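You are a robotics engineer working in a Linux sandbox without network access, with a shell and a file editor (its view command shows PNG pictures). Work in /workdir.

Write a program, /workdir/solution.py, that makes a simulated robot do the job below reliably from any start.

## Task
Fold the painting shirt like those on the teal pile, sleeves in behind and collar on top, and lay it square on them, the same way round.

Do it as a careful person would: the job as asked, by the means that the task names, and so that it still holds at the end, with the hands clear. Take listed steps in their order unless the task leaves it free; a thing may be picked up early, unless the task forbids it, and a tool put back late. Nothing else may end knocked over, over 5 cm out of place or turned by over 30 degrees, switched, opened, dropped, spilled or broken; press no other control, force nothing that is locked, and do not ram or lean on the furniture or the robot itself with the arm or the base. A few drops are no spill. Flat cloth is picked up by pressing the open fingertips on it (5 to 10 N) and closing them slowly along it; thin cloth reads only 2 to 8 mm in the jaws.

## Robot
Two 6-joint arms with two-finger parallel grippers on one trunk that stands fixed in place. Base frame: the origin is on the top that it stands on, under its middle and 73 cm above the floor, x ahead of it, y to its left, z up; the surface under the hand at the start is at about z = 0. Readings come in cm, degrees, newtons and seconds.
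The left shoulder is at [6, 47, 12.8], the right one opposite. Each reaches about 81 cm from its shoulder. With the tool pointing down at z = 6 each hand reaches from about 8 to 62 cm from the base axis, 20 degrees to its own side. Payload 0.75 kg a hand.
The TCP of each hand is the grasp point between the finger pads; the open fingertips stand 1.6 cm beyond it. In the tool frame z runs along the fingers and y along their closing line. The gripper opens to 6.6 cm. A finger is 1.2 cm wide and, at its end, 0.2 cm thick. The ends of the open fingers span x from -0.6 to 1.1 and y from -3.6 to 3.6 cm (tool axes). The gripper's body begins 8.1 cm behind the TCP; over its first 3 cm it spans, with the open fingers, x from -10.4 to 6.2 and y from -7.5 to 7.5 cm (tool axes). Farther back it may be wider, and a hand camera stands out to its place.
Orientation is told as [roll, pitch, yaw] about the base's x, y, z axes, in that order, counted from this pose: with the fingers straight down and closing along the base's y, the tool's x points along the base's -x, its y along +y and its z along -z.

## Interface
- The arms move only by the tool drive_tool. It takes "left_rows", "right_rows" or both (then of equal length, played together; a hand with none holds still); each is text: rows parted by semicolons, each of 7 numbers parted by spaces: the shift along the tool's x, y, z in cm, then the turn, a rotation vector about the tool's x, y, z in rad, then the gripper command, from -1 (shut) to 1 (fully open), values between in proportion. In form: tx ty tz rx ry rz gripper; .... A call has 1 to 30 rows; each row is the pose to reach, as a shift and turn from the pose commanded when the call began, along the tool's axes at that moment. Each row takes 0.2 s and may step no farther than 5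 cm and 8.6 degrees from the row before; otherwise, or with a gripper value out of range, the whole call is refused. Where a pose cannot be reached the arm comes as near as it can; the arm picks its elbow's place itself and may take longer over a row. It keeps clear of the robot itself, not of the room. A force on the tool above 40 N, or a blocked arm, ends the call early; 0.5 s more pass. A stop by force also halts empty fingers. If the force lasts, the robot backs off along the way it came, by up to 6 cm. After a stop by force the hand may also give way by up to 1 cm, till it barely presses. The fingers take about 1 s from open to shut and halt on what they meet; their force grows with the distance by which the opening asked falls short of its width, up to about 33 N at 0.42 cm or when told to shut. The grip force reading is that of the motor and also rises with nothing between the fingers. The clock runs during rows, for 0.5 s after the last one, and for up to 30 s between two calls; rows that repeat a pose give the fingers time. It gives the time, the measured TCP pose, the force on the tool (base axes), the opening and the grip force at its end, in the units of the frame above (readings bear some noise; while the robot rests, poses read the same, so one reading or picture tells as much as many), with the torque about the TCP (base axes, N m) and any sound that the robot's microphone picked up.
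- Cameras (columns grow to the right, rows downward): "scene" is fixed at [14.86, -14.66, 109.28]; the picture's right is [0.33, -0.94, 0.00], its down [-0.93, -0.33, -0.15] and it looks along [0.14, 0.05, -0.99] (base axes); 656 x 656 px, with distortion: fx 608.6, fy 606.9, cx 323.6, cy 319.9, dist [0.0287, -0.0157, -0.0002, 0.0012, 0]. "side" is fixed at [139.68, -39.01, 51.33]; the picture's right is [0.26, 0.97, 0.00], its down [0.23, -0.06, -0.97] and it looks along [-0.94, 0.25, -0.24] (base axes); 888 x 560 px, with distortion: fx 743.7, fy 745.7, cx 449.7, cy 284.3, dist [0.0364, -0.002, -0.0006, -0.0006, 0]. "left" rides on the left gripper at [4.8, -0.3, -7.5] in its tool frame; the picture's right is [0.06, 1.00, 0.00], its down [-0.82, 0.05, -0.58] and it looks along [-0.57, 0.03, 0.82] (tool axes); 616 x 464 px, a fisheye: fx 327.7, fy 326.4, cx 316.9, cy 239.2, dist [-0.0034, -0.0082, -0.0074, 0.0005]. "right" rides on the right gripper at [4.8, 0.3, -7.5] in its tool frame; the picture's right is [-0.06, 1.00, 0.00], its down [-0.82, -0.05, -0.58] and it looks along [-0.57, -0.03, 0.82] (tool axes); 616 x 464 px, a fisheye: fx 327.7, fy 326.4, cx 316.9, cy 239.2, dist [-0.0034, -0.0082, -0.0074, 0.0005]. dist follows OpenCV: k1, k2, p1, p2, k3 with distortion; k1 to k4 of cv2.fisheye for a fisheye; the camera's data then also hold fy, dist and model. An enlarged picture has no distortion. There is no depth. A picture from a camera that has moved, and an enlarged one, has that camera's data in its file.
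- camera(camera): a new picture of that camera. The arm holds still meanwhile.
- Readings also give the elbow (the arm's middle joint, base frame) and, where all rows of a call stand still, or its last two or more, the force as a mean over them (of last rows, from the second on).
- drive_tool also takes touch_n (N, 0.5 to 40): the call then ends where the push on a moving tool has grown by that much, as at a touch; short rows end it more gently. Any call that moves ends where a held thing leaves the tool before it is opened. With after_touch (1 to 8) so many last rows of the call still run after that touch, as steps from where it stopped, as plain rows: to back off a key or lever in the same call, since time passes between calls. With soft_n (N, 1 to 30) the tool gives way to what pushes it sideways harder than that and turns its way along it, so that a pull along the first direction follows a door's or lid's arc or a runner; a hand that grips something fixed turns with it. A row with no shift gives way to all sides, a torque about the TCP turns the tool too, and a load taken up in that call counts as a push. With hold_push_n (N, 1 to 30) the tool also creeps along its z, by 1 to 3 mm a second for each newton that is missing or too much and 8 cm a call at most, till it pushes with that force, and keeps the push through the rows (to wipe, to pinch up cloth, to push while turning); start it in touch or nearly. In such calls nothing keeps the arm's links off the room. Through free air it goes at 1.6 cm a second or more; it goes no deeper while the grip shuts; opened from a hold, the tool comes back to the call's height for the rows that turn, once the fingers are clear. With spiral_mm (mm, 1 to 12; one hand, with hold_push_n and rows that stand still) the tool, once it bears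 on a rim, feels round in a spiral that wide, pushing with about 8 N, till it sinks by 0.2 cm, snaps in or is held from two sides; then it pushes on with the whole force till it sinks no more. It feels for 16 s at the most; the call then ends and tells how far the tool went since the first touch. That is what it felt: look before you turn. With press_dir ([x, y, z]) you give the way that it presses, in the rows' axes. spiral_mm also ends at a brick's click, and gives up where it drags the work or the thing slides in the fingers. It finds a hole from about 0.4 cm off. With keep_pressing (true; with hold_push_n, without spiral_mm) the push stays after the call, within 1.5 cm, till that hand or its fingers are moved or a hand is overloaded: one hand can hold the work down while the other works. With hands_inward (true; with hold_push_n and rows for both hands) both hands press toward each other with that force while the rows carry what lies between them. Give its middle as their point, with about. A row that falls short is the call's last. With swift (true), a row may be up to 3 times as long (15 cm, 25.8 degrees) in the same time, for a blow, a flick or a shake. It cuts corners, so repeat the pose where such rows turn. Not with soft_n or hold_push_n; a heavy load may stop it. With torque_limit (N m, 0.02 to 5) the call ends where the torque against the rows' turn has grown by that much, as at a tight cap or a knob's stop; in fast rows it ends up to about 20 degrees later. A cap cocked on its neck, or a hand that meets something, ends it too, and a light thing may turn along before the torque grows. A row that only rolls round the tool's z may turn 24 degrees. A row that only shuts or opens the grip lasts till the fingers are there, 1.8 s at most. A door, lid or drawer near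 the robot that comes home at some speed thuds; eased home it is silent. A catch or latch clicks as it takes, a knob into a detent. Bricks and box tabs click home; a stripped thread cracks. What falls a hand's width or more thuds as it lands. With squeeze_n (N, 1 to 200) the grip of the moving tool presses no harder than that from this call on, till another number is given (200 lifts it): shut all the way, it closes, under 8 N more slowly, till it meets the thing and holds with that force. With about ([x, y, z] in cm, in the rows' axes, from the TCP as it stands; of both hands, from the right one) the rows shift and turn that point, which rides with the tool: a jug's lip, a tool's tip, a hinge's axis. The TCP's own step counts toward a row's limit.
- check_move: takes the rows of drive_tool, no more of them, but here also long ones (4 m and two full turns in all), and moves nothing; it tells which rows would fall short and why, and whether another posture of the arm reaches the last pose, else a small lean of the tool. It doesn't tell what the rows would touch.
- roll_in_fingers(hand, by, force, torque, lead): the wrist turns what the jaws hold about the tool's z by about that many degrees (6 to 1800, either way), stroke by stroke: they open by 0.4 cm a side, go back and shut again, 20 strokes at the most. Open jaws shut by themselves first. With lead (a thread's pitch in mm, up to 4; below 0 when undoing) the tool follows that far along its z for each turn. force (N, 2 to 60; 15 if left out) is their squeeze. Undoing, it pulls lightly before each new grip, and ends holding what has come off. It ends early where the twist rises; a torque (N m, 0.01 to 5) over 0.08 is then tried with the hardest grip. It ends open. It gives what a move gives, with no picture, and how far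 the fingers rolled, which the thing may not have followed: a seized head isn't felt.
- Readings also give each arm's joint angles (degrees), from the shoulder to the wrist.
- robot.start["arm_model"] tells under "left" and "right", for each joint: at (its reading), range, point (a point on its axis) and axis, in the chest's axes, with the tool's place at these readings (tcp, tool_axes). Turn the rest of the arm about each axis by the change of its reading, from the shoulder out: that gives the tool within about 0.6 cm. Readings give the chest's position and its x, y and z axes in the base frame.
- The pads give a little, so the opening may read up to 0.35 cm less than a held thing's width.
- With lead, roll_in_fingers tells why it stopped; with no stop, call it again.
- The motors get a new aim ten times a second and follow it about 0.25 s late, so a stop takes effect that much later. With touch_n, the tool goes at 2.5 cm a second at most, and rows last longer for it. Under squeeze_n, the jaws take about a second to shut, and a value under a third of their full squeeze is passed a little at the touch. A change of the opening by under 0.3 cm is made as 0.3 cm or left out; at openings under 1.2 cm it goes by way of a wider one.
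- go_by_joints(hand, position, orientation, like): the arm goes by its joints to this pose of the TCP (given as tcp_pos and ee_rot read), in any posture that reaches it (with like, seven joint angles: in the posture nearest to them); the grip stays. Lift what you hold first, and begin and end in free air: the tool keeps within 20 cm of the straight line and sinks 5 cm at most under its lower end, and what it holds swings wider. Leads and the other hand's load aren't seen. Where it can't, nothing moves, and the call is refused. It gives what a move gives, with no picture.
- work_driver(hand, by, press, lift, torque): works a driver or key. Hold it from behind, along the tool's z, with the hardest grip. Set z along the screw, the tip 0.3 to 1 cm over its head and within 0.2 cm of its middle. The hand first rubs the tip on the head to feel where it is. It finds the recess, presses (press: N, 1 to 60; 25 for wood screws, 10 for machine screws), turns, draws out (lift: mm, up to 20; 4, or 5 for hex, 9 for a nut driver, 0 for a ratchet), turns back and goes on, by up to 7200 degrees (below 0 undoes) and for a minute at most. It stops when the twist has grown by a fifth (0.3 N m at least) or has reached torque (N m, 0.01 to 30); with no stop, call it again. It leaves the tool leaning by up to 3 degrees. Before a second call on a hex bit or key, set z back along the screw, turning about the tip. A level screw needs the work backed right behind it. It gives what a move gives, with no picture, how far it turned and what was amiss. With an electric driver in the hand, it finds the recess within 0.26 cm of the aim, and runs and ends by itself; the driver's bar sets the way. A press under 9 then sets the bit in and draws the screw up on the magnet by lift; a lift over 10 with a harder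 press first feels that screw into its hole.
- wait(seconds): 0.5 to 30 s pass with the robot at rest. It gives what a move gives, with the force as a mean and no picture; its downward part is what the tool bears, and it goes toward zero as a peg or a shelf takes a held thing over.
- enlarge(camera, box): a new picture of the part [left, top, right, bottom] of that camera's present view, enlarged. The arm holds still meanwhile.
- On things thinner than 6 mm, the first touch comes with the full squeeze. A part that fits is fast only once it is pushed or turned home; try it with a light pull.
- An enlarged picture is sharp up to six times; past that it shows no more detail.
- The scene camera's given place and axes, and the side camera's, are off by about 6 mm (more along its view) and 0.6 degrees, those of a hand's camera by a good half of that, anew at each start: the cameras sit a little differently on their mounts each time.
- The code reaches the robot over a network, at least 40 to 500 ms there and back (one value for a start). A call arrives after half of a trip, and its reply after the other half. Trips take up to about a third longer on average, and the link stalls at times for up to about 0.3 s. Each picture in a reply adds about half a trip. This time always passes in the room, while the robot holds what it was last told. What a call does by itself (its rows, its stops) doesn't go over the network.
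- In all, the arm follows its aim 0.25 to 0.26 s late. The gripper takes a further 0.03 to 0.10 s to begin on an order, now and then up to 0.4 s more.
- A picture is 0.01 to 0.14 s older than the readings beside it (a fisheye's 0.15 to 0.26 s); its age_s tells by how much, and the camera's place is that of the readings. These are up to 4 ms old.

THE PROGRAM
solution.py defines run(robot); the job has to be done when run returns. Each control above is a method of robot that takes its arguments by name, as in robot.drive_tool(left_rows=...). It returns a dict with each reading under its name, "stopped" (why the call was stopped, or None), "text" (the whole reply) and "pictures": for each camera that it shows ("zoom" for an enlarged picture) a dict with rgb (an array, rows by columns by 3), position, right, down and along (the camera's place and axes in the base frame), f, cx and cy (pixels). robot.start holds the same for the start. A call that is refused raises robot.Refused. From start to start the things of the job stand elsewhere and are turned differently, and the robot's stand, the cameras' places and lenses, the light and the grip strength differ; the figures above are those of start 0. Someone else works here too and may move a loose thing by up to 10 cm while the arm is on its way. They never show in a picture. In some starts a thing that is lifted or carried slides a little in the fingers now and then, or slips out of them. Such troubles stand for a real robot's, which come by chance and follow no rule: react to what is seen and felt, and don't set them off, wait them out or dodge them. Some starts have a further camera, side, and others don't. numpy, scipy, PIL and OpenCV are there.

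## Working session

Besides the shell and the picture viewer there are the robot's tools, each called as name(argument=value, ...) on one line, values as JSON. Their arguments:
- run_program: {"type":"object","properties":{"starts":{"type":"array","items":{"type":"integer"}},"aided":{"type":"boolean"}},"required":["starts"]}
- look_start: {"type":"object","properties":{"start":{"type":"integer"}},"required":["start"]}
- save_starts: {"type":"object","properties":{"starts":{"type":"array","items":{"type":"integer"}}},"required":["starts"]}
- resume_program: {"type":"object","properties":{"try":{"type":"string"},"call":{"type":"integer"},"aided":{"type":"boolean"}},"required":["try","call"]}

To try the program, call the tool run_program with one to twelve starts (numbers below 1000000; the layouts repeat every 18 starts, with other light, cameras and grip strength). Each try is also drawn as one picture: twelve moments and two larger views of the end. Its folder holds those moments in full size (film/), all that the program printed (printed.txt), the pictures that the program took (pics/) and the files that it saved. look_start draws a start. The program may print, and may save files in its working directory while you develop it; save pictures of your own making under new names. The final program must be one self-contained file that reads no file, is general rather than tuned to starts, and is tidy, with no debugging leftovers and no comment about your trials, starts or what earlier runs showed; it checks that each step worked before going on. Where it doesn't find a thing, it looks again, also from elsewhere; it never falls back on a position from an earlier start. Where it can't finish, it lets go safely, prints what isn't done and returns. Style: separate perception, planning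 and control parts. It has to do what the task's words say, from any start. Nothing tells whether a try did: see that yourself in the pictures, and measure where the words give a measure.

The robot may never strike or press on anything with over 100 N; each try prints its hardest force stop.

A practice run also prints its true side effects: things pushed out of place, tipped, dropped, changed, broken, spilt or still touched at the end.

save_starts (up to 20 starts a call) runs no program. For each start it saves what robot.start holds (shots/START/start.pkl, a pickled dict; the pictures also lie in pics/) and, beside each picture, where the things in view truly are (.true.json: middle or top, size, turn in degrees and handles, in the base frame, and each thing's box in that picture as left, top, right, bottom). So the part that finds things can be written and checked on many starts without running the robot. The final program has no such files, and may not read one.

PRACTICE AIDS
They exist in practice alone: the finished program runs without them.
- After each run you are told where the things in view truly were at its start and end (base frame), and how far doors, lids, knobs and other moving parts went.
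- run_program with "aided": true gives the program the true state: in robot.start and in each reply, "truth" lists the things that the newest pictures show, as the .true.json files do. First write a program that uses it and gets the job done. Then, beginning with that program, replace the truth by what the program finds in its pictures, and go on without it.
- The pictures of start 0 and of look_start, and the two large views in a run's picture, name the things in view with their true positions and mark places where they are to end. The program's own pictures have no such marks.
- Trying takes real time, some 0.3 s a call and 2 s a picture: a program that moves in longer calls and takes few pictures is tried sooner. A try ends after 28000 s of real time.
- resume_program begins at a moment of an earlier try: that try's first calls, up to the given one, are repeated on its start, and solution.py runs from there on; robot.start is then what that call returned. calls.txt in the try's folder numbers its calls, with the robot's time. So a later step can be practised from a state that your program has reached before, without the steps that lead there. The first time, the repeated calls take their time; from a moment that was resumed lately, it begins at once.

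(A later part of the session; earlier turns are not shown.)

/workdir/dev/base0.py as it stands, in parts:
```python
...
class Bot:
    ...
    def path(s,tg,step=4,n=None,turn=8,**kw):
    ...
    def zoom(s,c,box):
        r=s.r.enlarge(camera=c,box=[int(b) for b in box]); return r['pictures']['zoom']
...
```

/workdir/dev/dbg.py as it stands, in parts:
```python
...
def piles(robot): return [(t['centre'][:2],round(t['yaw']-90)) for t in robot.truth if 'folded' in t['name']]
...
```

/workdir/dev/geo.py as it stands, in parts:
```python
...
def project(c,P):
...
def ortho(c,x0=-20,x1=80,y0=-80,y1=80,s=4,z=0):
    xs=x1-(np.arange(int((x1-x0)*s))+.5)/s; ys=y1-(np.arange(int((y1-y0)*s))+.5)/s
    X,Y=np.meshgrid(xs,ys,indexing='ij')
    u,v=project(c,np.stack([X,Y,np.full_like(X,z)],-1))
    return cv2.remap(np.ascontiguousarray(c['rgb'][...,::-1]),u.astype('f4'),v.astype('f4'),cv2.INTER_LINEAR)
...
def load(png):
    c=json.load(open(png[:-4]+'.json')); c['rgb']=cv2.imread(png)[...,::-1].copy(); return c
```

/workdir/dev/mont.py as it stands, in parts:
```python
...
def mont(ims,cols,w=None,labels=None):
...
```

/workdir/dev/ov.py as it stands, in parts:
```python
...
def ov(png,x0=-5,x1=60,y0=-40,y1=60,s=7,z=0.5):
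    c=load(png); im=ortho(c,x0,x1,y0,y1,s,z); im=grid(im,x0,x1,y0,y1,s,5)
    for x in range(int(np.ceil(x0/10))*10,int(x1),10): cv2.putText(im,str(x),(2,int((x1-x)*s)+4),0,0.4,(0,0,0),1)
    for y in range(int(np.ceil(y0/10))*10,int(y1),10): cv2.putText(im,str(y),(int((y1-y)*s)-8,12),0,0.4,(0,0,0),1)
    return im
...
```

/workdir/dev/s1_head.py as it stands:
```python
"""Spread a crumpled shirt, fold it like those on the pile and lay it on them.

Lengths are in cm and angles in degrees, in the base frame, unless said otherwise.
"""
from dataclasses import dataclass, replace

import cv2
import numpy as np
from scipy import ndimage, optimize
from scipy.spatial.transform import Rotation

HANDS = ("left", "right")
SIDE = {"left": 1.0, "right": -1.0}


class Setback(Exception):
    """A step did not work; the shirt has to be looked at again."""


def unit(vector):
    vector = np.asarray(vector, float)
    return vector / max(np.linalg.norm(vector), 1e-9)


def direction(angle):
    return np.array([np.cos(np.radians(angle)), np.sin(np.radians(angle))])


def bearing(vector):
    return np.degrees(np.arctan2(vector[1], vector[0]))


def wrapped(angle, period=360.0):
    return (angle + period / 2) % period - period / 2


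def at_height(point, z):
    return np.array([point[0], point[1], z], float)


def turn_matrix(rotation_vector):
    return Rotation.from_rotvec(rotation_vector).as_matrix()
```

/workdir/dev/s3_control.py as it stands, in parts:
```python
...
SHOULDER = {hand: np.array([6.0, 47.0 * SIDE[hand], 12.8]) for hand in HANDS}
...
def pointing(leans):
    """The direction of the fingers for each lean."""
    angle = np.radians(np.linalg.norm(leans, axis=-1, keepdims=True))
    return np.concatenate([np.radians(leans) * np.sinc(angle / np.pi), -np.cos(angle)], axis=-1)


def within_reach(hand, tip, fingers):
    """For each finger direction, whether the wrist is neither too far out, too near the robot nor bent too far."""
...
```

View /workdir/dev/m1.png

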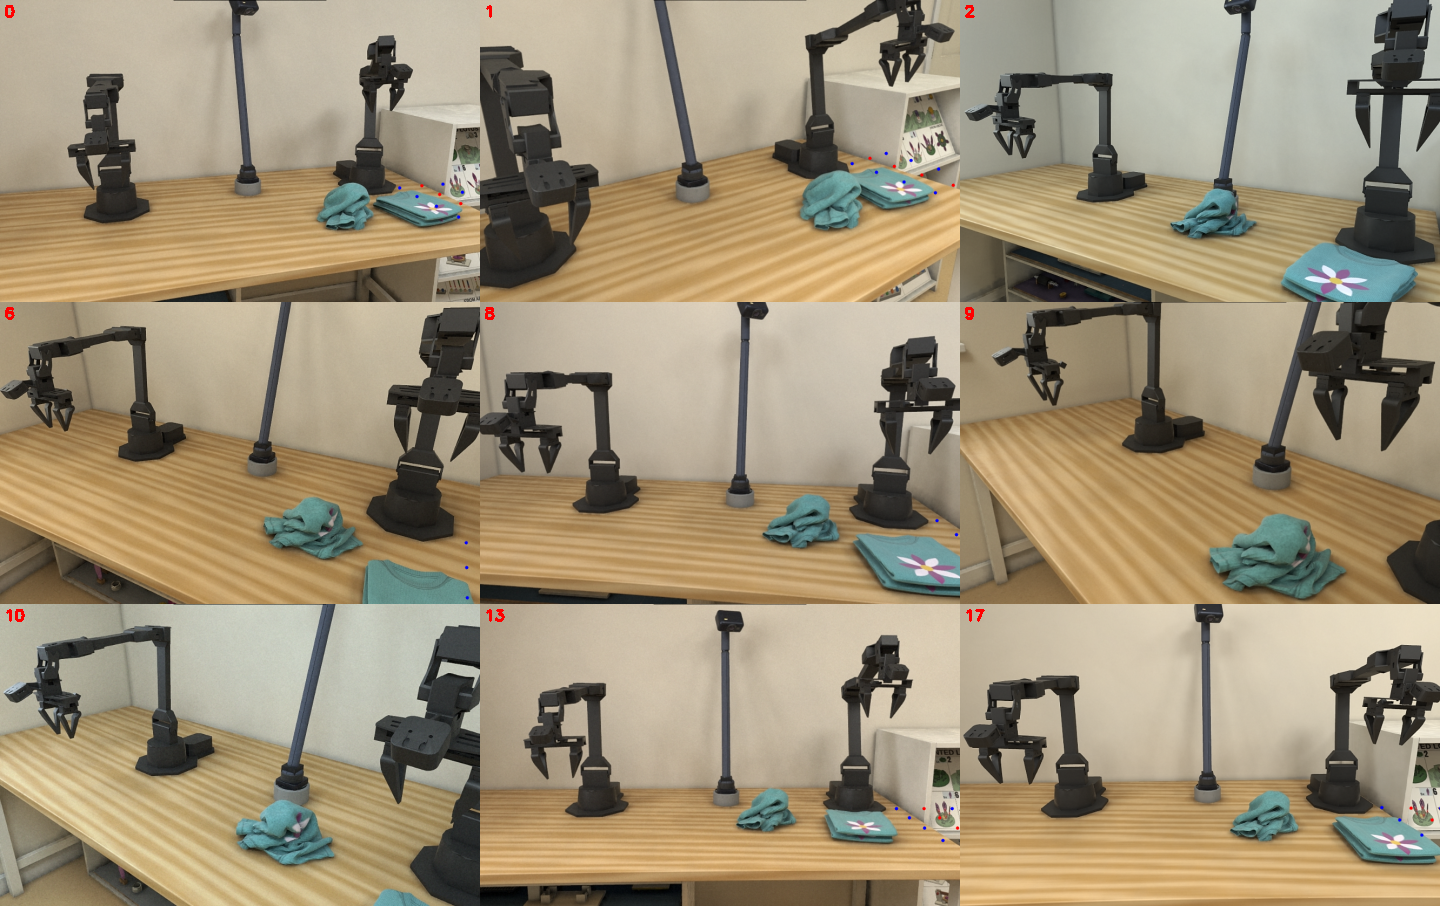

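```bash
cd /workdir; cat >> dev/s1_head.py <<'E'


@dataclass(frozen=True)
class Place:
    """Where a flat thing lies: a point on it, and the way from its collar toward its other end."""
    origin: np.ndarray
    heading: float

    @property
    def axes(self):
        return np.array([direction(self.heading), direction(self.heading + 90.0)])

    def point(self, ahead, left=0.0):
        return self.points([ahead, left])

    def points(self, local):
        return self.origin + np.asarray(local, float) @ self.axes

    def local(self, points):
        return (np.asarray(points, float) - self.origin) @ self.axes.T

    def differs(self, other):
        return np.linalg.norm(self.origin - other.origin), abs(wrapped(self.heading - other.heading))
E
cat > dev/s4_plan.py <<'E'


# ---------------------------------------------------------------------------
# Planning: sliding the pile
# ---------------------------------------------------------------------------

PUSH_HAND = "left"
PUSH_LEAN = 15.0
PUSH_HEIGHT = 1.2
PUSH_RUN_UP = 3.0
FRICTION_RADIUS = 8.6
ROBOT_FEET = ((np.zeros(2), 4.5), (SHOULDER["left"][:2], 11.5))


def outside(place, half, points):
    """How far points lie outside a rectangle with the given half sizes."""
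    return np.linalg.norm(np.maximum(np.abs(place.local(points)) - half, 0.0), axis=-1)


@dataclass(frozen=True)
class Push:
    """An arc along which two fingertips can slide the pile without losing it; way is counted from its heading."""
    start: Place
    half: np.ndarray
    way: float
    length: float
    turn: float

    @classmethod
    def between(cls, start, end, half):
        chord, turn = end.origin - start.origin, wrapped(end.heading - start.heading)
        return cls(start, half, bearing(chord) - start.heading - turn / 2,
                   max(np.linalg.norm(chord) / np.sinc(turn / 360.0), 1e-3), turn)

    def place(self, share=1.0):
        turn = share * self.turn
        chord = share * self.length * np.sinc(turn / 360.0) * direction(self.start.heading + self.way + turn / 2)
        return Place(self.start.origin + chord, self.start.heading + turn)

    @property
    def slant(self):
        return wrapped(self.way, 90.0)

    @property
    def face(self):
        """Half the depth and half the width of the pile as seen by the fingers."""
        return self.half if round((self.way - self.slant) / 90.0) % 2 == 0 else self.half[::-1]

    @property
    def contact(self):
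        """Where the line of the needed force meets the pushed side, to the left of its middle."""
        lever = -np.radians(self.turn) / self.length * FRICTION_RADIUS ** 2
        return lever / np.cos(np.radians(self.slant)) - self.face[0] * np.tan(np.radians(self.slant))

    @property
    def cost(self):
        return 15.0 + self.length + 0.4 * abs(self.slant) + 0.15 * self.contact ** 2

    def fingers(self, share, back=0.0):
        """The point between the fingertips, and the way they push."""
        place, limit = self.place(share), self.face[1] - 5.2
        facing = Place(place.origin, place.heading + self.way - self.slant)
        return facing.point(-self.face[0] - 0.8 - back, np.clip(self.contact, -limit, limit)), facing.heading

    def stages(self):
        return [(0.0, PUSH_RUN_UP)] + [(share, 0.0) for share in np.linspace(0, 1, 7)] + [(1.0, PUSH_RUN_UP)]

    def steady(self):
        return abs(self.slant) < 16.0 and abs(self.contact) < self.face[1] - 4.0

    def clear(self, bounds, cloth):
        for share, back in self.stages():
            place, (tip, way) = self.place(share), self.fingers(share, back)
            if np.any(place.origin > np.maximum(bounds, self.start.origin + 0.01)):
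                return False
            if any(outside(place, self.half, foot) < min(radius + 1.0, outside(self.start, self.half, foot) - 0.3)
                   for foot, radius in ROBOT_FEET):
                return False
            if len(cloth) and share > 0.3 and outside(place, self.half, cloth).min() < 1.0:
                return False
            leans = np.outer([PUSH_LEAN, 2.0], direction(way))
            if not within_reach(PUSH_HAND, at_height(tip, PUSH_HEIGHT), pointing(leans)).any():
                return False
        return True


def plan_pushes(start, goals, half, bounds, cloth=(), most=3):
    """The cheapest few pushes that take the pile to one of the goals (place, cost), or None.

    bounds limits the x and y of its middle, so that it stays on the table; cloth holds points to keep off.
    """
    fringe = [(0.0, [])]
    for count in range(most):
        options = []
        for cost, pushes in fringe:
            for goal, extra in goals:
                last = Push.between(pushes[-1].place() if pushes else start, goal, half)
                if last.steady():
                    options.append((cost + last.cost + extra, pushes + [last]))
        for _, pushes in sorted(options, key=lambda option: option[0]):
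            if all(push.clear(bounds, cloth) for push in pushes[::-1]):
                return pushes
        lengths = np.arange(3.0, 28.0, 2.0 + 2.0 * count)
        fringe = [(cost + push.cost, pushes + [push])
                  for cost, pushes in fringe if not pushes or pushes[-1].clear(bounds, cloth)
                  for way in (0.0, 90.0, 180.0, 270.0) for bend in np.linspace(-4.8, 4.8, 9 - 4 * min(count, 1))
                  for length in lengths
                  for push in [Push(pushes[-1].place() if pushes else start, half, way, length, bend * length)]
                  if push.steady() and count + 1 < most]
    return None


def dock_goals():
    """Places where the pile's collar end faces the middle of the table."""
    return [(Place(np.array([x, y]), heading), abs(x - 36.0) + abs(y - 37.0) + 0.2 * abs(heading - 80.0))
            for x in (32.0, 35.0, 38.0) for y in (35.0, 37.0, 40.0) for heading in (74.0, 82.0, 90.0)
            if x - y * np.tan(np.radians(90.0 - heading)) > 25.0]


def goals_near(place, shift=1.2, turn=5.0):
    return [(Place(place.origin + [x * shift, y * shift], place.heading + k * turn), 4.0 * (abs(x) + abs(y) + abs(k)))
            for x in (-1, 0, 1) for y in (-1, 0, 1) for k in (-1, 0, 1)]
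E
cat > dev/t_push.py <<'E'
import time,glob
exec(''.join(open(f).read() for f in sorted(glob.glob('/workdir/dev/s[0-9]_*.py'))))
P=[(33.5,47,12),(30.3,48.3,-10),(30.5,43.2,-13),(38.8,35,-7),(30.5,38.3,-3),(28,34.8,-11),(40.5,51.5,8),(32,36,-10),(37.7,40.4,3),(38.5,50.7,-25),(32,45.8,0),(31.6,39,18),(33.1,42.7,-26),(30,40.3,-10),(34.3,38.5,12),(33.7,38,-23),(30.6,40.4,2),(35,45.4,-2)]
half=np.array([11.45,9.45])
def show(ps): return ' | '.join('w%d s%d l%.0f t%.0f c%.1f ->%s'%(wrapped(p.way-p.slant),p.slant,p.length,p.turn,p.contact,np.round(p.place().origin).astype(int)) for p in ps) if ps else 'NONE'
for i,p in enumerate(P):
    s=Place(np.array(p[:2],float),p[2]); b=np.maximum([40.5,42],s.origin+1.5); t=time.time()
    a=plan_pushes(s,dock_goals(),half,b); print(i,'%.1fs'%(time.time()-t),show(a))
    if a: t=time.time(); r=plan_pushes(a[-1].place(),goals_near(s),half,b); print('     back %.1fs'%(time.time()-t),show(r))
E
timeout 500 python3 dev/t_push.py
```

```text
0 0.3s w-90 s0 l13 t31 c-3.1 ->[39 36] | w90 s-3 l9 t39 c-5.2 ->[32 40]
     back 6.9s w-180 s0 l7 t-17 c3.1 ->[30 33] | w0 s0 l11 t-26 c3.1 ->[37 42] | w90 s7 l6 t-27 c4.5 ->[34 47]
1 2.6s w-90 s0 l27 t32 c-1.5 ->[33 22] | w90 s0 l7 t17 c-3.1 ->[30 28] | w0 s0 l11 t43 c-4.9 ->[35 37]
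     back 9.6s w-180 s0 l5 t-12 c3.1 ->[34 32] | w0 s0 l7 t-17 c3.1 ->[37 38] | w90 s7 l12 t-63 c5.5 ->[31 48]
2 2.7s w-90 s0 l15 t18 c-1.5 ->[29 28] | w90 s0 l3 t7 c-3.1 ->[29 31] | w0 s-10 l11 t62 c-5.1 ->[38 37]
     back 0.2s w-180 s0 l5 t-18 c4.6 ->[36 32] | w90 s0 l12 t-69 c7.3 ->[32 43]
3 0.1s w-90 s0 l7 t17 c-3.1 ->[39 28] | w90 s-8 l12 t72 c-6.4 ->[32 37]
     back 0.2s w-180 s0 l9 t-32 c4.6 ->[28 29] | w0 s3 l12 t-57 c5.3 ->[39 34]
4 4.2s w-90 s0 l7 t17 c-3.1 ->[31 31] | w-180 s0 l3 t0 c-0.0 ->[28 31] | w0 s-10 l12 t60 c-4.3 ->[38 37]
     back 0.2s w-180 s0 l7 t-25 c4.6 ->[35 31] | w90 s6 l9 t-52 c6.6 ->[30 38]
5 0.4s w-90 s0 l25 t60 c-3.1 ->[36 12] | w0 s14 l23 t41 c-5.4 ->[38 35]
     back 0.2s w0 s0 l7 t-25 c4.6 ->[40 42] | w-180 s8 l15 t-76 c4.8 ->[28 34]
6 0.2s w-90 s0 l5 t12 c-3.1 ->[42 47] | w-180 s-6 l14 t62 c-4.4 ->[32 37]
     back 0.0s w0 s10 l20 t-69 c2.4 ->[42 53]
7 0.2s w-90 s0 l17 t82 c-6.2 ->[40 23] | w0 s15 l18 t18 c-4.6 ->[38 40]
     back 0.3s w-180 s0 l15 t-54 c4.6 ->[31 27] | w90 s-9 l10 t-46 c7.4 ->[31 37]
8 0.2s w-90 s0 l7 t25 c-4.6 ->[40 34] | w90 s-4 l10 t54 c-6.0 ->[32 40]
     back 0.4s w-180 s0 l11 t-40 c4.6 ->[27 30] | w0 s14 l16 t-34 c-0.1 ->[39 40]
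9 0.3s w-90 s0 l17 t61 c-4.6 ->[40 35] | w90 s-15 l8 t46 c-5.3 ->[35 40]
     back 8.5s w-180 s0 l9 t-22 c3.1 ->[32 32] | w0 s0 l11 t-26 c3.1 ->[40 40] | w90 s0 l12 t-59 c6.4 ->[38 51]
10 0.4s w-90 s0 l17 t41 c-3.1 ->[38 30] | w90 s-11 l8 t41 c-5.2 ->[32 35]
     back 8.7s w0 s0 l7 t-25 c4.6 ->[34 41] | w-90 s0 l3 t-7 c3.1 ->[37 40] | w90 s13 l8 t-50 c5.9 ->[32 46]
11 4.0s w-90 s0 l7 t8 c-1.5 ->[34 33] | w-180 s0 l3 t0 c-0.0 ->[32 31] | w0 s-8 l9 t48 c-5.3 ->[38 37]
     back 0.4s w-180 s0 l5 t-18 c4.6 ->[36 32] | w90 s4 l7 t-43 c7.2 ->[32 38]
12 3.2s w-90 s0 l17 t61 c-4.6 ->[34 27] | w90 s0 l3 t7 c-3.1 ->[33 29] | w0 s-2 l10 t32 c-3.7 ->[38 37]
     back 0.2s w-180 s0 l7 t-25 c4.6 ->[35 31] | w90 s1 l13 t-75 c7.1 ->[32 43]
13 3.0s w-90 s0 l13 t16 c-1.5 ->[30 27] | w90 s0 l3 t7 c-3.1 ->[29 30] | w0 s-6 l12 t61 c-5.4 ->[38 37]
     back 0.2s w-180 s0 l7 t-25 c4.6 ->[35 31] | w90 s0 l10 t-59 c7.1 ->[31 40]
14 0.2s w-90 s0 l7 t25 c-4.6 ->[37 32] | w90 s-12 l7 t45 c-6.1 ->[32 37]
     back 6.1s w-180 s0 l11 t-26 c3.1 ->[28 27] | w0 s0 l11 t-26 c3.1 ->[36 34] | w90 s2 l5 t-17 c4.4 ->[34 38]
15 5.0s w-90 s0 l11 t53 c-6.2 ->[34 27] | w90 s0 l3 t7 c-3.1 ->[33 30] | w0 s-2 l9 t37 c-4.8 ->[38 37]
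     back 0.2s w-180 s0 l15 t-54 c4.6 ->[28 26] | w90 s-14 l14 t-48 c7.1 ->[32 39]
16 3.6s w-90 s0 l9 t11 c-1.5 ->[32 31] | w-180 s0 l3 t0 c-0.0 ->[29 31] | w0 s-9 l12 t61 c-5.0 ->[38 37]
     back 0.4s w-180 s0 l7 t-25 c4.6 ->[35 31] | w90 s-8 l10 t-47 c7.4 ->[32 40]
17 0.2s w-90 s0 l13 t47 c-4.6 ->[40 34] | w90 s-9 l6 t37 c-6.8 ->[35 37]
     back 8.6s w-180 s0 l7 t-25 c4.6 ->[33 31] | w0 s0 l7 t-17 c3.1 ->[37 36] | w90 s0 l10 t-42 c5.1 ->[34 45]
```

```bash
cd /workdir
ls runs/014_start0 runs/014_start0/pics; head -c 900 runs/014_start0/tips.json; echo; sed -n '/^def experiment/,$p' runs/014_start0/solution.py | head -40
```

```text
runs/014_start0:
calls.txt
film
film.png
log.txt
pics
printed.txt
solution.py
tips.json

runs/014_start0/pics:
000_left.json
000_left.png
000_right.json
000_right.png
000_scene.json
000_scene.png
000_side.json
000_side.png
002_scene.json
002_scene.png
003_left.json
003_left.png
004_right.json
004_right.png
006_zoom.json
006_zoom.png
009_zoom.json
009_zoom.png
011_zoom.json
011_zoom.png
014_left.json
014_left.png
016_zoom.json
016_zoom.png
019_zoom.json
019_zoom.png
021_zoom.json
021_zoom.png
024_right.json
024_right.png
026_left.json
026_left.png
[["left", [27.54, 3.38, 16.91], [[-0.21705566011980748, 0.896066486952066, 0.3872359634271296], [0.4571181585111099, 0.4438135626602749, -0.7707609945749758], [-0.8625136692072575, 0.009714554039014223, -0.5059405082323973]]], ["left", [21.92, 5.17, 14.56], [[-0.2879547738014482, 0.9358878236197433, 0.20296805129196233], [0.774287052980848, 0.352250934592255, -0.5257364726411096], [-0.5635260489375713, 0.005767207225577109, -0.8260781630630524]]], ["left", [37.07, 1.12, 14.86], [[-0.3994905108211283, 0.8289460627152633, 0.39147893541381906], [0.5967518004186819, 0.5593159097346317, -0.5753720551215391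], [-0.6959127965923144, 0.003760083321479313, -0.7181164538655829]]], ["right", [27.45, 0.23, 16.46], [[-0.20206855325125955, -0.913195913380476, 0.3538947916713965], [-0.47374309324147135, 0.40740086258377745, 0.7807637406872816], [-0.8571673007021124, -0.0098874137767328, -0.5149431596359
```

```bash
cd /workdir; python3 - <<'E'
import sys,glob; sys.path.insert(0,'/workdir/dev')
from geo import *; from mont import mont
ims=[]
for s in (0,2,9):
    T=json.load(open(f'runs/014_start{s}/tips.json')); Z=sorted(glob.glob(f'runs/014_start{s}/pics/*zoom.png'))
    for (h,p,a),z in zip(T,Z):
        c=load(z); im=c['rgb'][...,::-1].copy(); a=np.array(a); p=np.array(p)
        for k in(-1,1):
            u,v=project(c,p+1.6*a[:,2]+k*3.4*a[:,1]+0.25*a[:,0]); cv2.circle(im,(int(u),int(v)),6,(0,0,255),2)
        ims.append(im)
cv2.imwrite('dev/m1.png',mont(ims,6,230))
E
tail -22 runs/014_start0/solution.py
```

```text
        for t in s.truth or []:
            if 'painting' in t['name']: return t
def run(robot):
    robot=Spy(robot); A=Arms(robot)
    A.follow({h:[A.aim[h].shifted([0,0,3]),hand_pose(h,[30,SIDE[h]*36,34],-90*SIDE[h],[0,-SIDE[h]*5])] for h in HANDS},jaws=6.6)
    for c in ('scene','left','right'): robot.camera(camera=c)
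    sc=robot.start['pictures']['scene']; out=[]
    def zoom(p):
        d=p-sc['position']; u=sc['f']*(d@sc['right'])/(d@sc['along'])+sc['cx']; v=sc['f']*(d@sc['down'])/(d@sc['along'])+sc['cy']
        u=np.clip(u,56,600); v=np.clip(v,56,600)
        robot.enlarge(camera='scene',box=[int(u-55),int(v-55),int(u+55),int(v+55)])
    for h in HANDS:
        s=SIDE[h]
        for tip,lean in (([28,2,16],60),([22,4,14],35),([38,0,14],45)):
            o=outward(h,tip)
            A.move({h:hand_pose(h,tip,bearing(o),o*lean)},jaws=0.0)
            zoom(A.pose(h).tip); out.append((h,A.pose(h).position.tolist(),A.pose(h).axes.tolist()))
        A.move({h:hand_pose(h,[30,s*36,34],-90*s,[0,-s*5])},jaws=6.6)
        robot.camera(camera=h)
    json.dump(out,open('tips.json','w'))
    A.move({'left':hand_pose('left',[28,44,30],0)}); robot.camera(camera='left')
    A.move({'left':hand_pose('left',[5,70,30],45)}); robot.camera(camera='scene')
```

View /workdir/dev/m1.png

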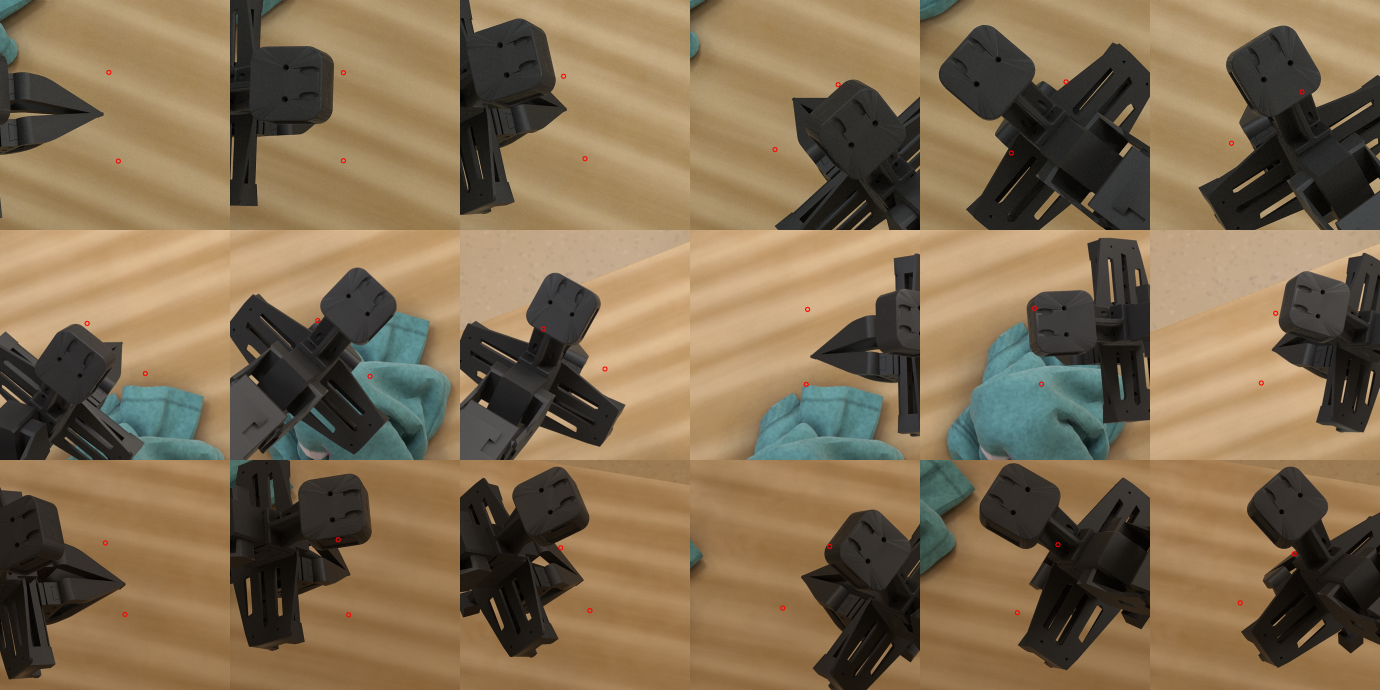

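```bash
cd /workdir; python3 - <<'E'
import sys,glob; sys.path.insert(0,'/workdir/dev')
from ov import *
ims=[];L=[]
for r in sorted(glob.glob('runs/013_*'))+['runs/004_start0']:
    fs=sorted(glob.glob(r+'/pics/*scene.png')); print(r,[f[-13:-4] for f in sorted(glob.glob(r+'/pics/*.png'))][4:])
    ims.append(ov(fs[-1],8,52,-30,26,6.2)); L.append(r[5:])
cv2.imwrite('dev/m1.png',mont(ims,4,None,L))
E
sed -n '/^def run/,$p' runs/013_start2/solution.py 2>/dev/null | tail -25
```

```text
runs/013_start1 ['011_scene']
runs/013_start10 ['011_scene']
runs/013_start14 ['011_scene']
runs/013_start2 ['011_scene']
runs/013_start5 ['011_scene']
runs/013_start7 ['012_scene']
runs/004_start0 ['011_scene', '/012_side', '/022_side', '023_scene', '/025_side', '029_scene', '/030_side', '/031_zoom']
def run(robot):
    b=Bot(robot); print('wall',time.time()); t=b.shirt()
    if b.pose('right')[0][1]>-20: b.move(right=air('right',[32,-45,25],0))
    c=np.array(t['centre'][:2]); q=np.array(t['own_corners'][2][:2]); d=(c-q)/np.linalg.norm(c-q); q=q+1.0*d
    b.pinch({'left':(q,down('left',q,yawof('left',q,d)))},opening=5,hover=14)
    b.path({'left':[([*q,7],None),air('left',[28,q[1]-12,8],-80),air('left',[28,-20,6],-80),air('left',[28,-22,3],-80)]})
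    b.grip('left',0.5)
    b.path({'left':[air('left',[28,-18,15],-80),air('left',[35,40,30],-10)]})
    b.cam('scene'); print('wall',time.time())
```

View /workdir/dev/m1.png

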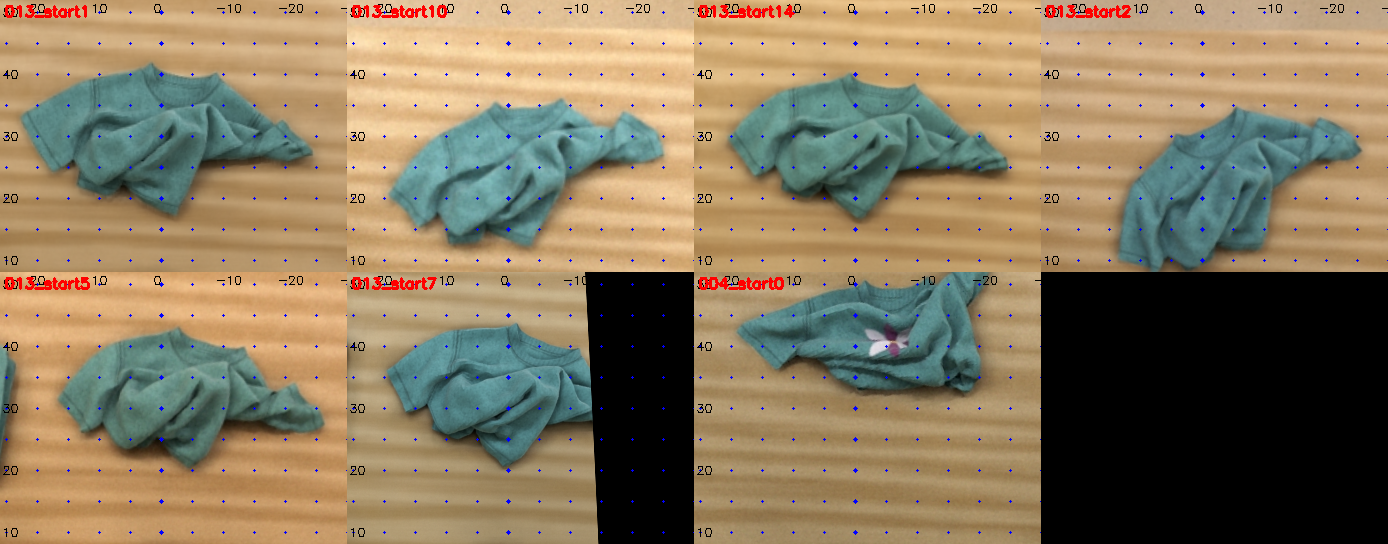

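```bash
cd /workdir; python3 - <<'E'
import sys,glob; sys.path.insert(0,'/workdir/dev')
from geo import *; from mont import mont
ims=[]
for cam in ('scene','left'):
  H=np.zeros((300,400)); Hb=np.zeros((300,400))
  for s in range(18):
    c=load(f'shots/{s}/pics/000_{cam}.png'); im=ortho(c,0,50,-20,60,4)[...,::-1].astype('f4'); im=cv2.GaussianBlur(im,(0,0),0.7)
    ok=im.sum(2)>20; L=np.log(im[ok]+2); w=(L[:,0]-L[:,2]>0.25)
    if w.sum()<100: continue
    ref=np.median(L[w],0); D=L-ref; g=D[:,1]-D[:,0]; b=D[:,2]-D[:,0]; v=D.mean(1)
    if s in(0,9,15,12): print(cam,s,np.exp(ref).round())
    H+=np.histogram2d(g,b,(300,400),((-1,1.5),(-1.5,2)))[0]; Hb+=np.histogram2d(v,g,(300,400),((-3,1),(-1,1.5)))[0]
  for h,xr,yr in((H,(-1.5,2),(-1,1.5)),(Hb,(-1,1.5),(-3,1))):
    im=cv2.applyColorMap((np.log1p(h)/np.log1p(h.max())*255).astype('u1'),cv2.COLORMAP_JET)[::-1].copy()
    for x in np.arange(xr[0],xr[1],.5): X=int((x-xr[0])/(xr[1]-xr[0])*400); cv2.line(im,(X,0),(X,300),(120,120,120)); cv2.putText(im,str(x),(X,295),0,.35,(255,255,255))
    for y in np.arange(yr[0],yr[1],.5): Y=300-int((y-yr[0])/(yr[1]-yr[0])*300); cv2.line(im,(0,Y),(400,Y),(120,120,120)); cv2.putText(im,str(y),(0,Y),0,.35,(255,255,255))
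    ims.append(im)
cv2.imwrite('dev/m1.png',mont(ims,2))
E
```

```text
scene 0 [164. 139.  98.]
scene 9 [147. 113.  74.]
scene 12 [225. 178. 120.]
scene 15 [174. 152. 112.]
left 0 [204. 164. 115.]
left 9 [172. 140.  92.]
left 12 [182. 147. 104.]
left 15 [195. 169. 125.]
```

View /workdir/dev/m1.png

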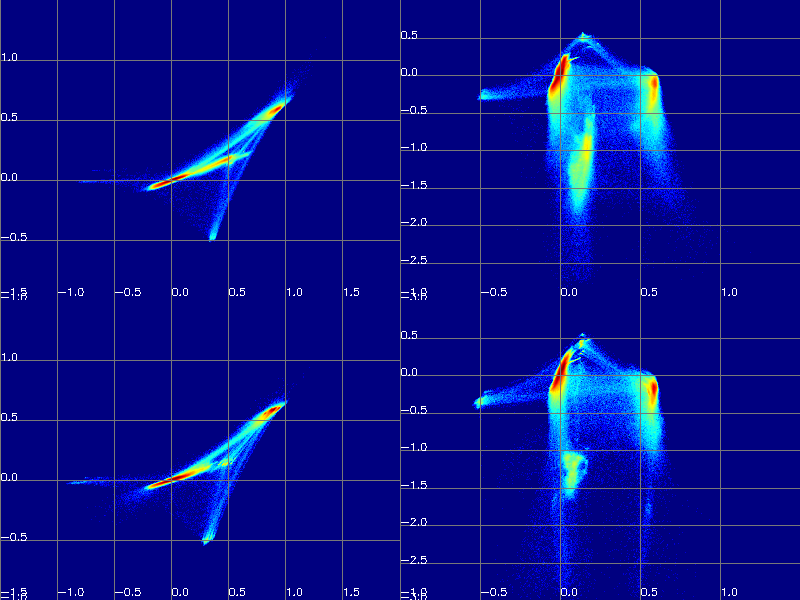

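```bash
cd /workdir
cat > dev/s2_see.py <<'E'


# ---------------------------------------------------------------------------
# Perception: pictures and top views
# ---------------------------------------------------------------------------

CELL = 0.25
CORNER = np.array([-8.0, -50.0])
GRID = CORNER + CELL * np.stack(np.meshgrid(np.arange(296), np.arange(496), indexing="ij"), axis=-1)
FINGER_FREE_ROWS = 0.42


def lifted(points, z):
    points = np.asarray(points, float)
    return np.concatenate([points, np.full(points.shape[:-1] + (1,), z)], axis=-1)


def project(camera, points):
    """The column and row at which each point shows; far outside the picture if it doesn't."""
    offset = np.asarray(points, float) - camera["position"]
    x, y, z = (offset @ np.asarray(camera[axis], float) for axis in ("right", "down", "along"))
    k = camera.get("dist")
    if camera.get("model") == "fisheye":
        radius = np.hypot(x, y) + 1e-9
        angle = np.arctan2(radius, z)
        scale = angle * np.polyval([k[3], k[2], k[1], k[0], 1.0], angle ** 2) / radius
        u, v, shown = x * scale, y * scale, angle < 1.0
    else:
        u, v = x / np.maximum(z, 1.0), y / np.maximum(z, 1.0)
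        square = u * u + v * v
        shown = (z > 1.0) & (square < 2.0)
        if k is not None:
            scale = np.polyval([k[4], k[1], k[0], 1.0], square)
            u, v = (u * scale + 2 * k[2] * u * v + k[3] * (square + 2 * u * u),
                    v * scale + 2 * k[3] * u * v + k[2] * (square + 2 * v * v))
    pixels = np.stack([camera["f"] * u + camera["cx"], camera.get("fy", camera["f"]) * v + camera["cy"]], axis=-1)
    return np.where(shown[..., None], pixels, -1e4)


def in_picture(camera, pixels, margin=2.0):
    rows, columns = camera["rgb"].shape[:2]
    rows *= FINGER_FREE_ROWS if camera.get("model") == "fisheye" else 1.0
    return np.all((pixels > margin) & (pixels < np.array([columns, rows]) - 1.0 - margin), axis=-1)


def at_pixels(image, pixels):
    return ndimage.map_coordinates(image, [pixels[..., 1], pixels[..., 0]], order=1, mode="nearest")


def adjusted(camera, error):
    """The camera shifted by error[:3] and turned by error[3:] (degrees)."""
    turn = turn_matrix(np.radians(error[3:]))
    return {**camera, "position": np.asarray(camera["position"], float) + error[:3],
            **{axis: turn @ np.asarray(camera[axis], float) for axis in ("right", "down", "along")}}


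def colours(camera):
    """How much greener, bluer and brighter than the wooden top each pixel is, as logarithms."""
    logs = np.log(cv2.GaussianBlur(np.asarray(camera["rgb"], np.float32), (0, 0), 0.8) + 2.0)
    pixels = project(camera, lifted(GRID[40:220:2, 20:420:2], 0.0))
    columns, rows = pixels[in_picture(camera, pixels)].astype(int).T
    table = logs[rows, columns] if len(rows) > 200 else logs.reshape(-1, 3)
    wood = table[(table[:, 0] > table[:, 2] + 0.2) & (table[:, 1] > table[:, 2] + 0.05)]
    logs = logs - np.median(wood if len(wood) > 50 else table, axis=0)
    return logs[..., 1] - logs[..., 0], logs[..., 2] - logs[..., 0], logs.mean(axis=-1)


def disc(radius):
    size = 2 * int(round(radius / CELL)) + 1
    return cv2.getStructuringElement(cv2.MORPH_ELLIPSE, (size, size))


def grown(mask, by):
    """The mask with its edge moved out by so many cm, or in if by is negative."""
    operation = cv2.dilate if by > 0 else cv2.erode
    return operation(mask.astype(np.uint8), disc(abs(by))) > 0


def signed_distance(mask):
    """The distance to the mask's edge in cells, negative inside."""
    return np.where(mask, 0.5 - ndimage.distance_transform_edt(mask), ndimage.distance_transform_edt(~mask) - 0.5)


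def sample(field, points):
    cells = (np.asarray(points, float) - CORNER) / CELL
    return ndimage.map_coordinates(np.asarray(field, np.float32), np.moveaxis(cells, -1, 0), order=1, mode="nearest")


def outline(mask, smoothing=0.3):
    """The mask's edge as evenly spaced points, counterclockwise."""
    contours, _ = cv2.findContours(mask.astype(np.uint8), cv2.RETR_EXTERNAL, cv2.CHAIN_APPROX_NONE)
    points = CORNER + CELL * max(contours, key=len)[:, 0, ::-1]
    points = ndimage.gaussian_filter1d(points, smoothing / CELL, axis=0, mode="wrap")
    following = np.roll(points, -1, axis=0)
    if np.sum(points[:, 0] * following[:, 1] - points[:, 1] * following[:, 0]) < 0:
        points = points[::-1]
    points = np.vstack([points, points[:1]])
    walked = np.concatenate([[0.0], np.cumsum(np.linalg.norm(np.diff(points, axis=0), axis=1))])
    return np.column_stack([np.interp(np.arange(0.0, walked[-1], CELL), walked, points[:, k]) for k in (0, 1)])


@dataclass
class TopView:
    """The table as seen from straight above, true to scale at one height."""
    cloth: np.ndarray
    seen: np.ndarray
    petals: np.ndarray
    shade: np.ndarray

    @classmethod
    def of(cls, camera, z):
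        pixels = project(camera, lifted(GRID, z))
        shown = in_picture(camera, pixels)
        green, blue, bright = (at_pixels(channel, pixels) for channel in colours(camera))
        purple = grown(grown(shown & (green < -0.2) & (blue > 0.1) & (bright > -1.6), -0.25), 0.25)
        white = shown & (green < 0.32) & (blue > 0.3) & (bright > -0.1) & grown(purple, 3.5)
        flower = purple | white
        cloth = (shown & (green > 0.32) & (blue > 0.4)) | flower
        cloth |= grown(grown(cloth, 0.5), -0.5) & grown(flower, 1.0)
        holes, count = ndimage.label(~cloth)
        cloth |= (np.bincount(holes.ravel()) * CELL ** 2 < 12.0)[holes]
        robot = grown(grown(~cloth & (bright < -0.55) & (blue > 0.08), -0.5), 0.75)
        return cls(cloth, shown & (cloth | ~robot), purple.astype(float) - white, bright)

    def filled_in(self, other):
        gaps = ~grown(self.seen, -0.5) & other.seen
        return TopView(*(np.where(gaps, getattr(other, name), getattr(self, name))
                         for name in ("cloth", "seen", "petals", "shade")))

    def shirt(self, pile=None):
        """The largest stretch of cloth that isn't the pile, or None."""
        cloth = self.cloth if pile is None else self.cloth & (outside(pile, PILE_HALF, GRID) > 2.2)
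        pieces, count = ndimage.label(grown(grown(cloth, -0.25), 0.25))
        areas = np.bincount(pieces.ravel(), minlength=2)[1:] * CELL ** 2
        return pieces == 1 + np.argmax(areas) if areas.max() > 60.0 else None

    def cut_off(self, mask):
        """The points at which the mask runs out of sight."""
        return GRID[mask & grown(~self.seen & (np.linalg.norm(GRID, axis=-1) > 9.0), 0.5)]


def matched(camera, view, z):
    """The hand camera turned so that it shows the cloth's edge where the view has it."""
    edge = GRID[view.cloth & ~grown(view.cloth, -0.25) & grown(view.seen, -1.0)]
    points = lifted(edge, z)
    points = points[in_picture(camera, project(camera, points), 12.0)]
    if len(points) < 60:
        return camera
    green, blue, _ = colours(camera)
    distance = signed_distance(ndimage.binary_fill_holes((green > 0.32) & (blue > 0.4)))

    def misfit(error):
        return np.concatenate([at_pixels(distance, project(adjusted(camera, error), points)) / 3.0 + 0.3,
                               error[:3] / 0.25, error[3:] / 2.0])

    guesses = [np.array([0.0, 0.0, 0.0, x, y, 0.0]) for x, y in ((0, 0), (3, 3), (3, -3), (-3, 3), (-3, -3))]
    fits = [optimize.least_squares(misfit, guess + 1e-3, loss="cauchy", diff_step=0.02, max_nfev=30)
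            for guess in guesses]
    return adjusted(camera, min(fits, key=lambda fit: fit.cost).x)


def find_fingertip(camera, tip, fingers):
    """The pixel of the shut fingers' point, looked for near where the readings put it, or None."""
    expected, behind = project(camera, [tip, tip - fingers])
    scale, way = np.linalg.norm(project(camera, tip + camera["right"]) - expected), unit(expected - behind)
    green, _, bright = colours(camera)
    rows, columns = np.nonzero((bright < -0.5) & (green < 0.32))
    pixels = np.column_stack([columns, rows]).astype(float)
    along, across = (pixels - expected) @ way / scale, (pixels - expected) @ [-way[1], way[0]] / scale
    near = (np.abs(across) < 3.2) & (np.abs(along) < 4.0)
    if near.sum() < 10 or abs(along[near].max()) > 3.2:
        return None
    point = near & (along > along[near].max() - 0.5)
    if np.ptp(across[point]) > 1.5:
        return None
    return expected + scale * ((along[near].max() + 0.1) * way + across[point].mean() * np.array([-way[1], way[0]]))


def mounting_error(camera, tips, pixels):
    """How the camera truly sits, from the pixels at which it shows fingertips whose places are known."""
    def misfit(error):
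        return np.concatenate([(project(adjusted(camera, error), tips) - pixels).ravel() / 2.0,
                               error[:3] / [0.5, 0.5, 0.8], error[3:] / 0.5])

    return optimize.least_squares(misfit, np.zeros(6), loss="soft_l1", f_scale=2.0).x


# ---------------------------------------------------------------------------
# Perception: the pile and the shirt
# ---------------------------------------------------------------------------

PILE_HALF = np.array([11.45, 9.45])
PILE_TOP = 4.2
PILE_FLOWER = 5.3

# Half the outline of the open shirt: down from the collar's tips, and out from its middle line.
HALF_SHIRT = np.array([(1.3, 0.0), (1.2, 2.3), (0.75, 4.3), (0.0, 5.3), (0.7, 5.9), (3.3, 13.9), (5.0, 18.0),
                       (10.5, 24.7), (18.9, 18.9), (16.8, 15.9), (42.9, 15.5)])
WHOLE_SHIRT = np.vstack([HALF_SHIRT[::-1], HALF_SHIRT[1:] * [1, -1]])
COLLAR_TIP, CUFF, HEM = HALF_SHIRT[3], HALF_SHIRT[7], HALF_SHIRT[-1]


def outside(place, half, points):
    """How far points lie outside a rectangle with the given half sizes."""
    return np.linalg.norm(np.maximum(np.abs(place.local(points)) - half, 0.0), axis=-1)


def find_flowers(view):
    """Each flower print as (clearness, place), best first; the heading is only known up to quarter turns."""
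    x, y = np.meshgrid(*[CELL * np.arange(-22, 23)] * 2, indexing="ij")
    ring = (np.hypot(x, y) > 1.5) & (np.hypot(x, y) < 4.8)
    wave = ring * np.exp(4j * np.arctan2(y, x)) / ring.sum()
    response = cv2.filter2D(view.petals, -1, wave.real) + 1j * cv2.filter2D(view.petals, -1, wave.imag)
    clearness = np.abs(response)
    flowers = []
    for cell in np.argwhere((clearness > 0.12) & (clearness == ndimage.maximum_filter(clearness, 33))):
        peak = (np.linalg.norm(GRID - GRID[tuple(cell)], axis=-1) < 1.5) * np.maximum(
            clearness - 0.8 * clearness[tuple(cell)], 0.0)
        middle = np.tensordot(peak, GRID, 2) / peak.sum()
        flowers.append((clearness[tuple(cell)], Place(middle, np.degrees(np.angle(response[tuple(cell)])) / 4)))
    return sorted(flowers, key=lambda flower: -flower[0])


def find_stack(view, near=None):
    """The middle and heading of a folded shirt with its flower up, if given within reach of near; or None."""
    inner = np.array([(x, y) for x in np.linspace(-10, 10, 11) for y in np.linspace(-8, 8, 9)])
    best, best_score = None, 0.85
    for clearness, flower in find_flowers(view):
        for quarter in range(4):
            heading = wrapped(flower.heading + 90.0 * quarter)
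            place = Place(flower.origin - PILE_FLOWER * direction(heading), heading)
            if near is not None and (place.differs(near)[0] > 16.0 or place.differs(near)[1] > 45.0):
                continue
            seen = sample(view.seen, place.points(inner))
            score = (sample(view.cloth, place.points(inner)) @ seen) / max(seen.sum(), 30.0) + 0.3 * clearness
            if score > best_score:
                best, best_score = place, score
    return best


def resampled(line, distances):
    walked = np.concatenate([[0.0], np.cumsum(np.linalg.norm(np.diff(line, axis=0), axis=1))])
    return np.column_stack([np.interp(distances, walked, line[:, k]) for k in (0, 1)])


@dataclass
class Neckline:
    """The collar on the cloth's outline; the place's heading points from it into the shirt."""
    place: Place
    misfit: float
    edge: np.ndarray
    middle: int

    def shoulder(self, side, along):
        """The point so far along the edge from the collar's middle, and the way out of the cloth there."""
        index = self.middle - int(round(side * along / CELL))
        before, point, after = (self.edge[(index + step) % len(self.edge)] for step in (-7, 0, 7))
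        return point, direction(bearing(after - before) - 90.0)


def find_neckline(mask, span=9.5):
    edge = outline(mask)
    steps = np.arange(-int(span / CELL), int(span / CELL) + 1)
    pieces = edge[(np.arange(len(edge))[:, None] + steps) % len(edge)] @ [1.0, 1j]
    best = None
    for stretch in (0.92, 1.0, 1.08):
        for depth in (1.0, 1.6):
            half = HALF_SHIRT[:7].copy()
            half[:3, 0] *= depth
            model = resampled(half * stretch, np.abs(steps) * CELL) * np.column_stack([np.ones(len(steps)), -np.sign(steps)])
            model = ndimage.gaussian_filter1d(model, 0.3 / CELL, axis=0, mode="nearest") @ [1.0, 1j]
            weight = np.where(np.abs(steps) * CELL < 7.0, 1.0, 0.4)
            weight /= weight.sum()
            centred, middle = model - model @ weight, pieces @ weight
            turn = (pieces - middle[:, None]) @ (weight * np.conj(centred))
            turn /= np.abs(turn)
            misfit = np.sqrt(np.abs(pieces - middle[:, None] - turn[:, None] * centred) ** 2 @ weight)
            k = int(np.argmin(misfit))
            if best is None or misfit[k] < best.misfit:
                origin = middle[k] - turn[k] * (model @ weight)
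                best = Neckline(Place(np.array([origin.real, origin.imag]), np.degrees(np.angle(turn[k]))),
                                misfit[k], edge, k)
    return best
E
python3 - <<'E'
p='/workdir/dev/s4_plan.py'; s=open(p).read()
i=s.index('def outside('); j=s.index('@dataclass(frozen=True)\nclass Push')
s=s[:i]+s[j:]
s=s.replace("    half: np.ndarray\n    way","    way").replace("def between(cls, start, end, half)","def between(cls, start, end)").replace("cls(start, half, bearing","cls(start, bearing").replace("self.half","PILE_HALF").replace("goals, half, bounds","goals, bounds").replace("goal, half)","goal)").replace("else start, half, way","else start, way")
open(p,'w').write(s)
E
cat > dev/lib.py <<'E'
import time,glob,sys,json,pickle
sys.path.insert(0,'/workdir/dev')
from geo import load; from mont import mont
exec(''.join(open(f).read() for f in sorted(glob.glob('/workdir/dev/s[0-9]_*.py'))))
def picture(cam,z,box=(0,56,-32,36),k=2):
    px=project(cam,lifted(GRID,z)).astype('f4'); im=cv2.remap(np.ascontiguousarray(cam['rgb'][...,::-1]),px[...,0],px[...,1],cv2.INTER_LINEAR); return im
class Draw:
    def __init__(s,im,box=(0,56,-32,36),k=1.5):
        s.b=box; s.k=k/CELL; i0,i1,j0,j1=[int((v-CORNER[n//2])/CELL) for n,v in enumerate(box)]
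        s.im=cv2.resize(im[i0:i1,j0:j1][::-1,::-1],None,fx=k,fy=k)
    def p(s,q): return (int((s.b[3]-q[1]-CELL/2)*s.k),int((s.b[1]-q[0]-CELL/2)*s.k))
    def dot(s,q,c=(0,0,255),r=2): cv2.circle(s.im,s.p(q),r,c,-1)
    def line(s,P,c=(0,0,255),closed=False): cv2.polylines(s.im,[np.array([s.p(q) for q in P])],closed,c,1)
E
cat > dev/t1.py <<'E'
from lib import *
for s in range(18):
    c=load(f'/workdir/shots/{s}/pics/000_scene.png'); t0=time.time(); v=TopView.of(c,4.2); p=find_stack(v)
    T=[t for t in json.load(open(f'/workdir/shots/{s}/pics/000_scene.true.json'))['things'] if 'folded' in t['name'] and t['centre'][2]>2][0]
    print(s,[round(f[0],2) for f in find_flowers(v)],None if p is None else (np.round(Place(np.array(T['centre'][:2]),T['yaw']-90).local(p.origin),1),round(p.heading-T['yaw']+90,1)),'%.2f'%(time.time()-t0))
ims=[];L=[]
for r in sorted(glob.glob('/workdir/runs/013_*')):
    c=load(sorted(glob.glob(r+'/pics/*scene.png'))[-1]); v=TopView.of(c,0.5); m=v.shirt(find_stack(TopView.of(c,4.2))); n=find_neckline(m)
    d=Draw(picture(c,0.5),(6,50,-30,26),2); d.line(n.edge,(0,255,255)); d.line(n.place.points(WHOLE_SHIRT[3:-3]))
    for sd in(1,-1):
        for a in (12.5,16): q,o=n.shoulder(sd,a); d.dot(q,(255,0,0) if sd>0 else (0,255,0)); d.line([q,q+2*o])
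    ims.append(d.im); L.append('%s %.2f'%(r[-7:],n.misfit))
cv2.imwrite('/workdir/dev/m1.png',mont(ims,3,None,L))
E
cd dev; python3 t1.py
```

```text
0 [np.float64(0.48)] (array([1.4, 1.4]), np.float64(1.2)) 0.12
1 [np.float64(0.48)] (array([1.3, 1.1]), np.float64(1.2)) 0.08
2 [np.float64(0.46)] (array([ 0.8, -1.9]), np.float64(1.3)) 0.08
3 [] None 0.06
4 [np.float64(0.47)] (array([ 2. , -1.4]), np.float64(0.9)) 0.07
5 [np.float64(0.48)] (array([ 1.7, -0.8]), np.float64(1.1)) 0.07
6 [np.float64(0.36)] (array([ 1.4, -0.7]), np.float64(1.6)) 0.07
7 [np.float64(0.47)] (array([1.3, 0.2]), np.float64(0.7)) 0.07
8 [np.float64(0.48)] (array([-0.2, -0.9]), np.float64(1.1)) 0.07
9 [np.float64(0.21)] (array([ 1.3, -1.2]), np.float64(0.8)) 0.07
10 [np.float64(0.44)] (array([ 1.2, -0.9]), np.float64(0.3)) 0.07
11 [np.float64(0.49)] (array([ 0.6, -0.6]), np.float64(0.5)) 0.07
12 [np.float64(0.35)] (array([0. , 0.5]), np.float64(2.1)) 0.07
13 [np.float64(0.46)] (array([0.9, 0.9]), np.float64(0.7)) 0.07
14 [np.float64(0.46)] (array([-0.4, -0.1]), np.float64(0.9)) 0.08
15 [np.float64(0.21)] (array([ 1.4, -0.2]), np.float64(2.4)) 0.08
16 [np.float64(0.49)] (array([ 0.3, -0.1]), np.float64(1.3)) 0.07
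17 [np.float64(0.42)] (array([-0.6,  0.7]), np.float64(1.1)) 0.07
```

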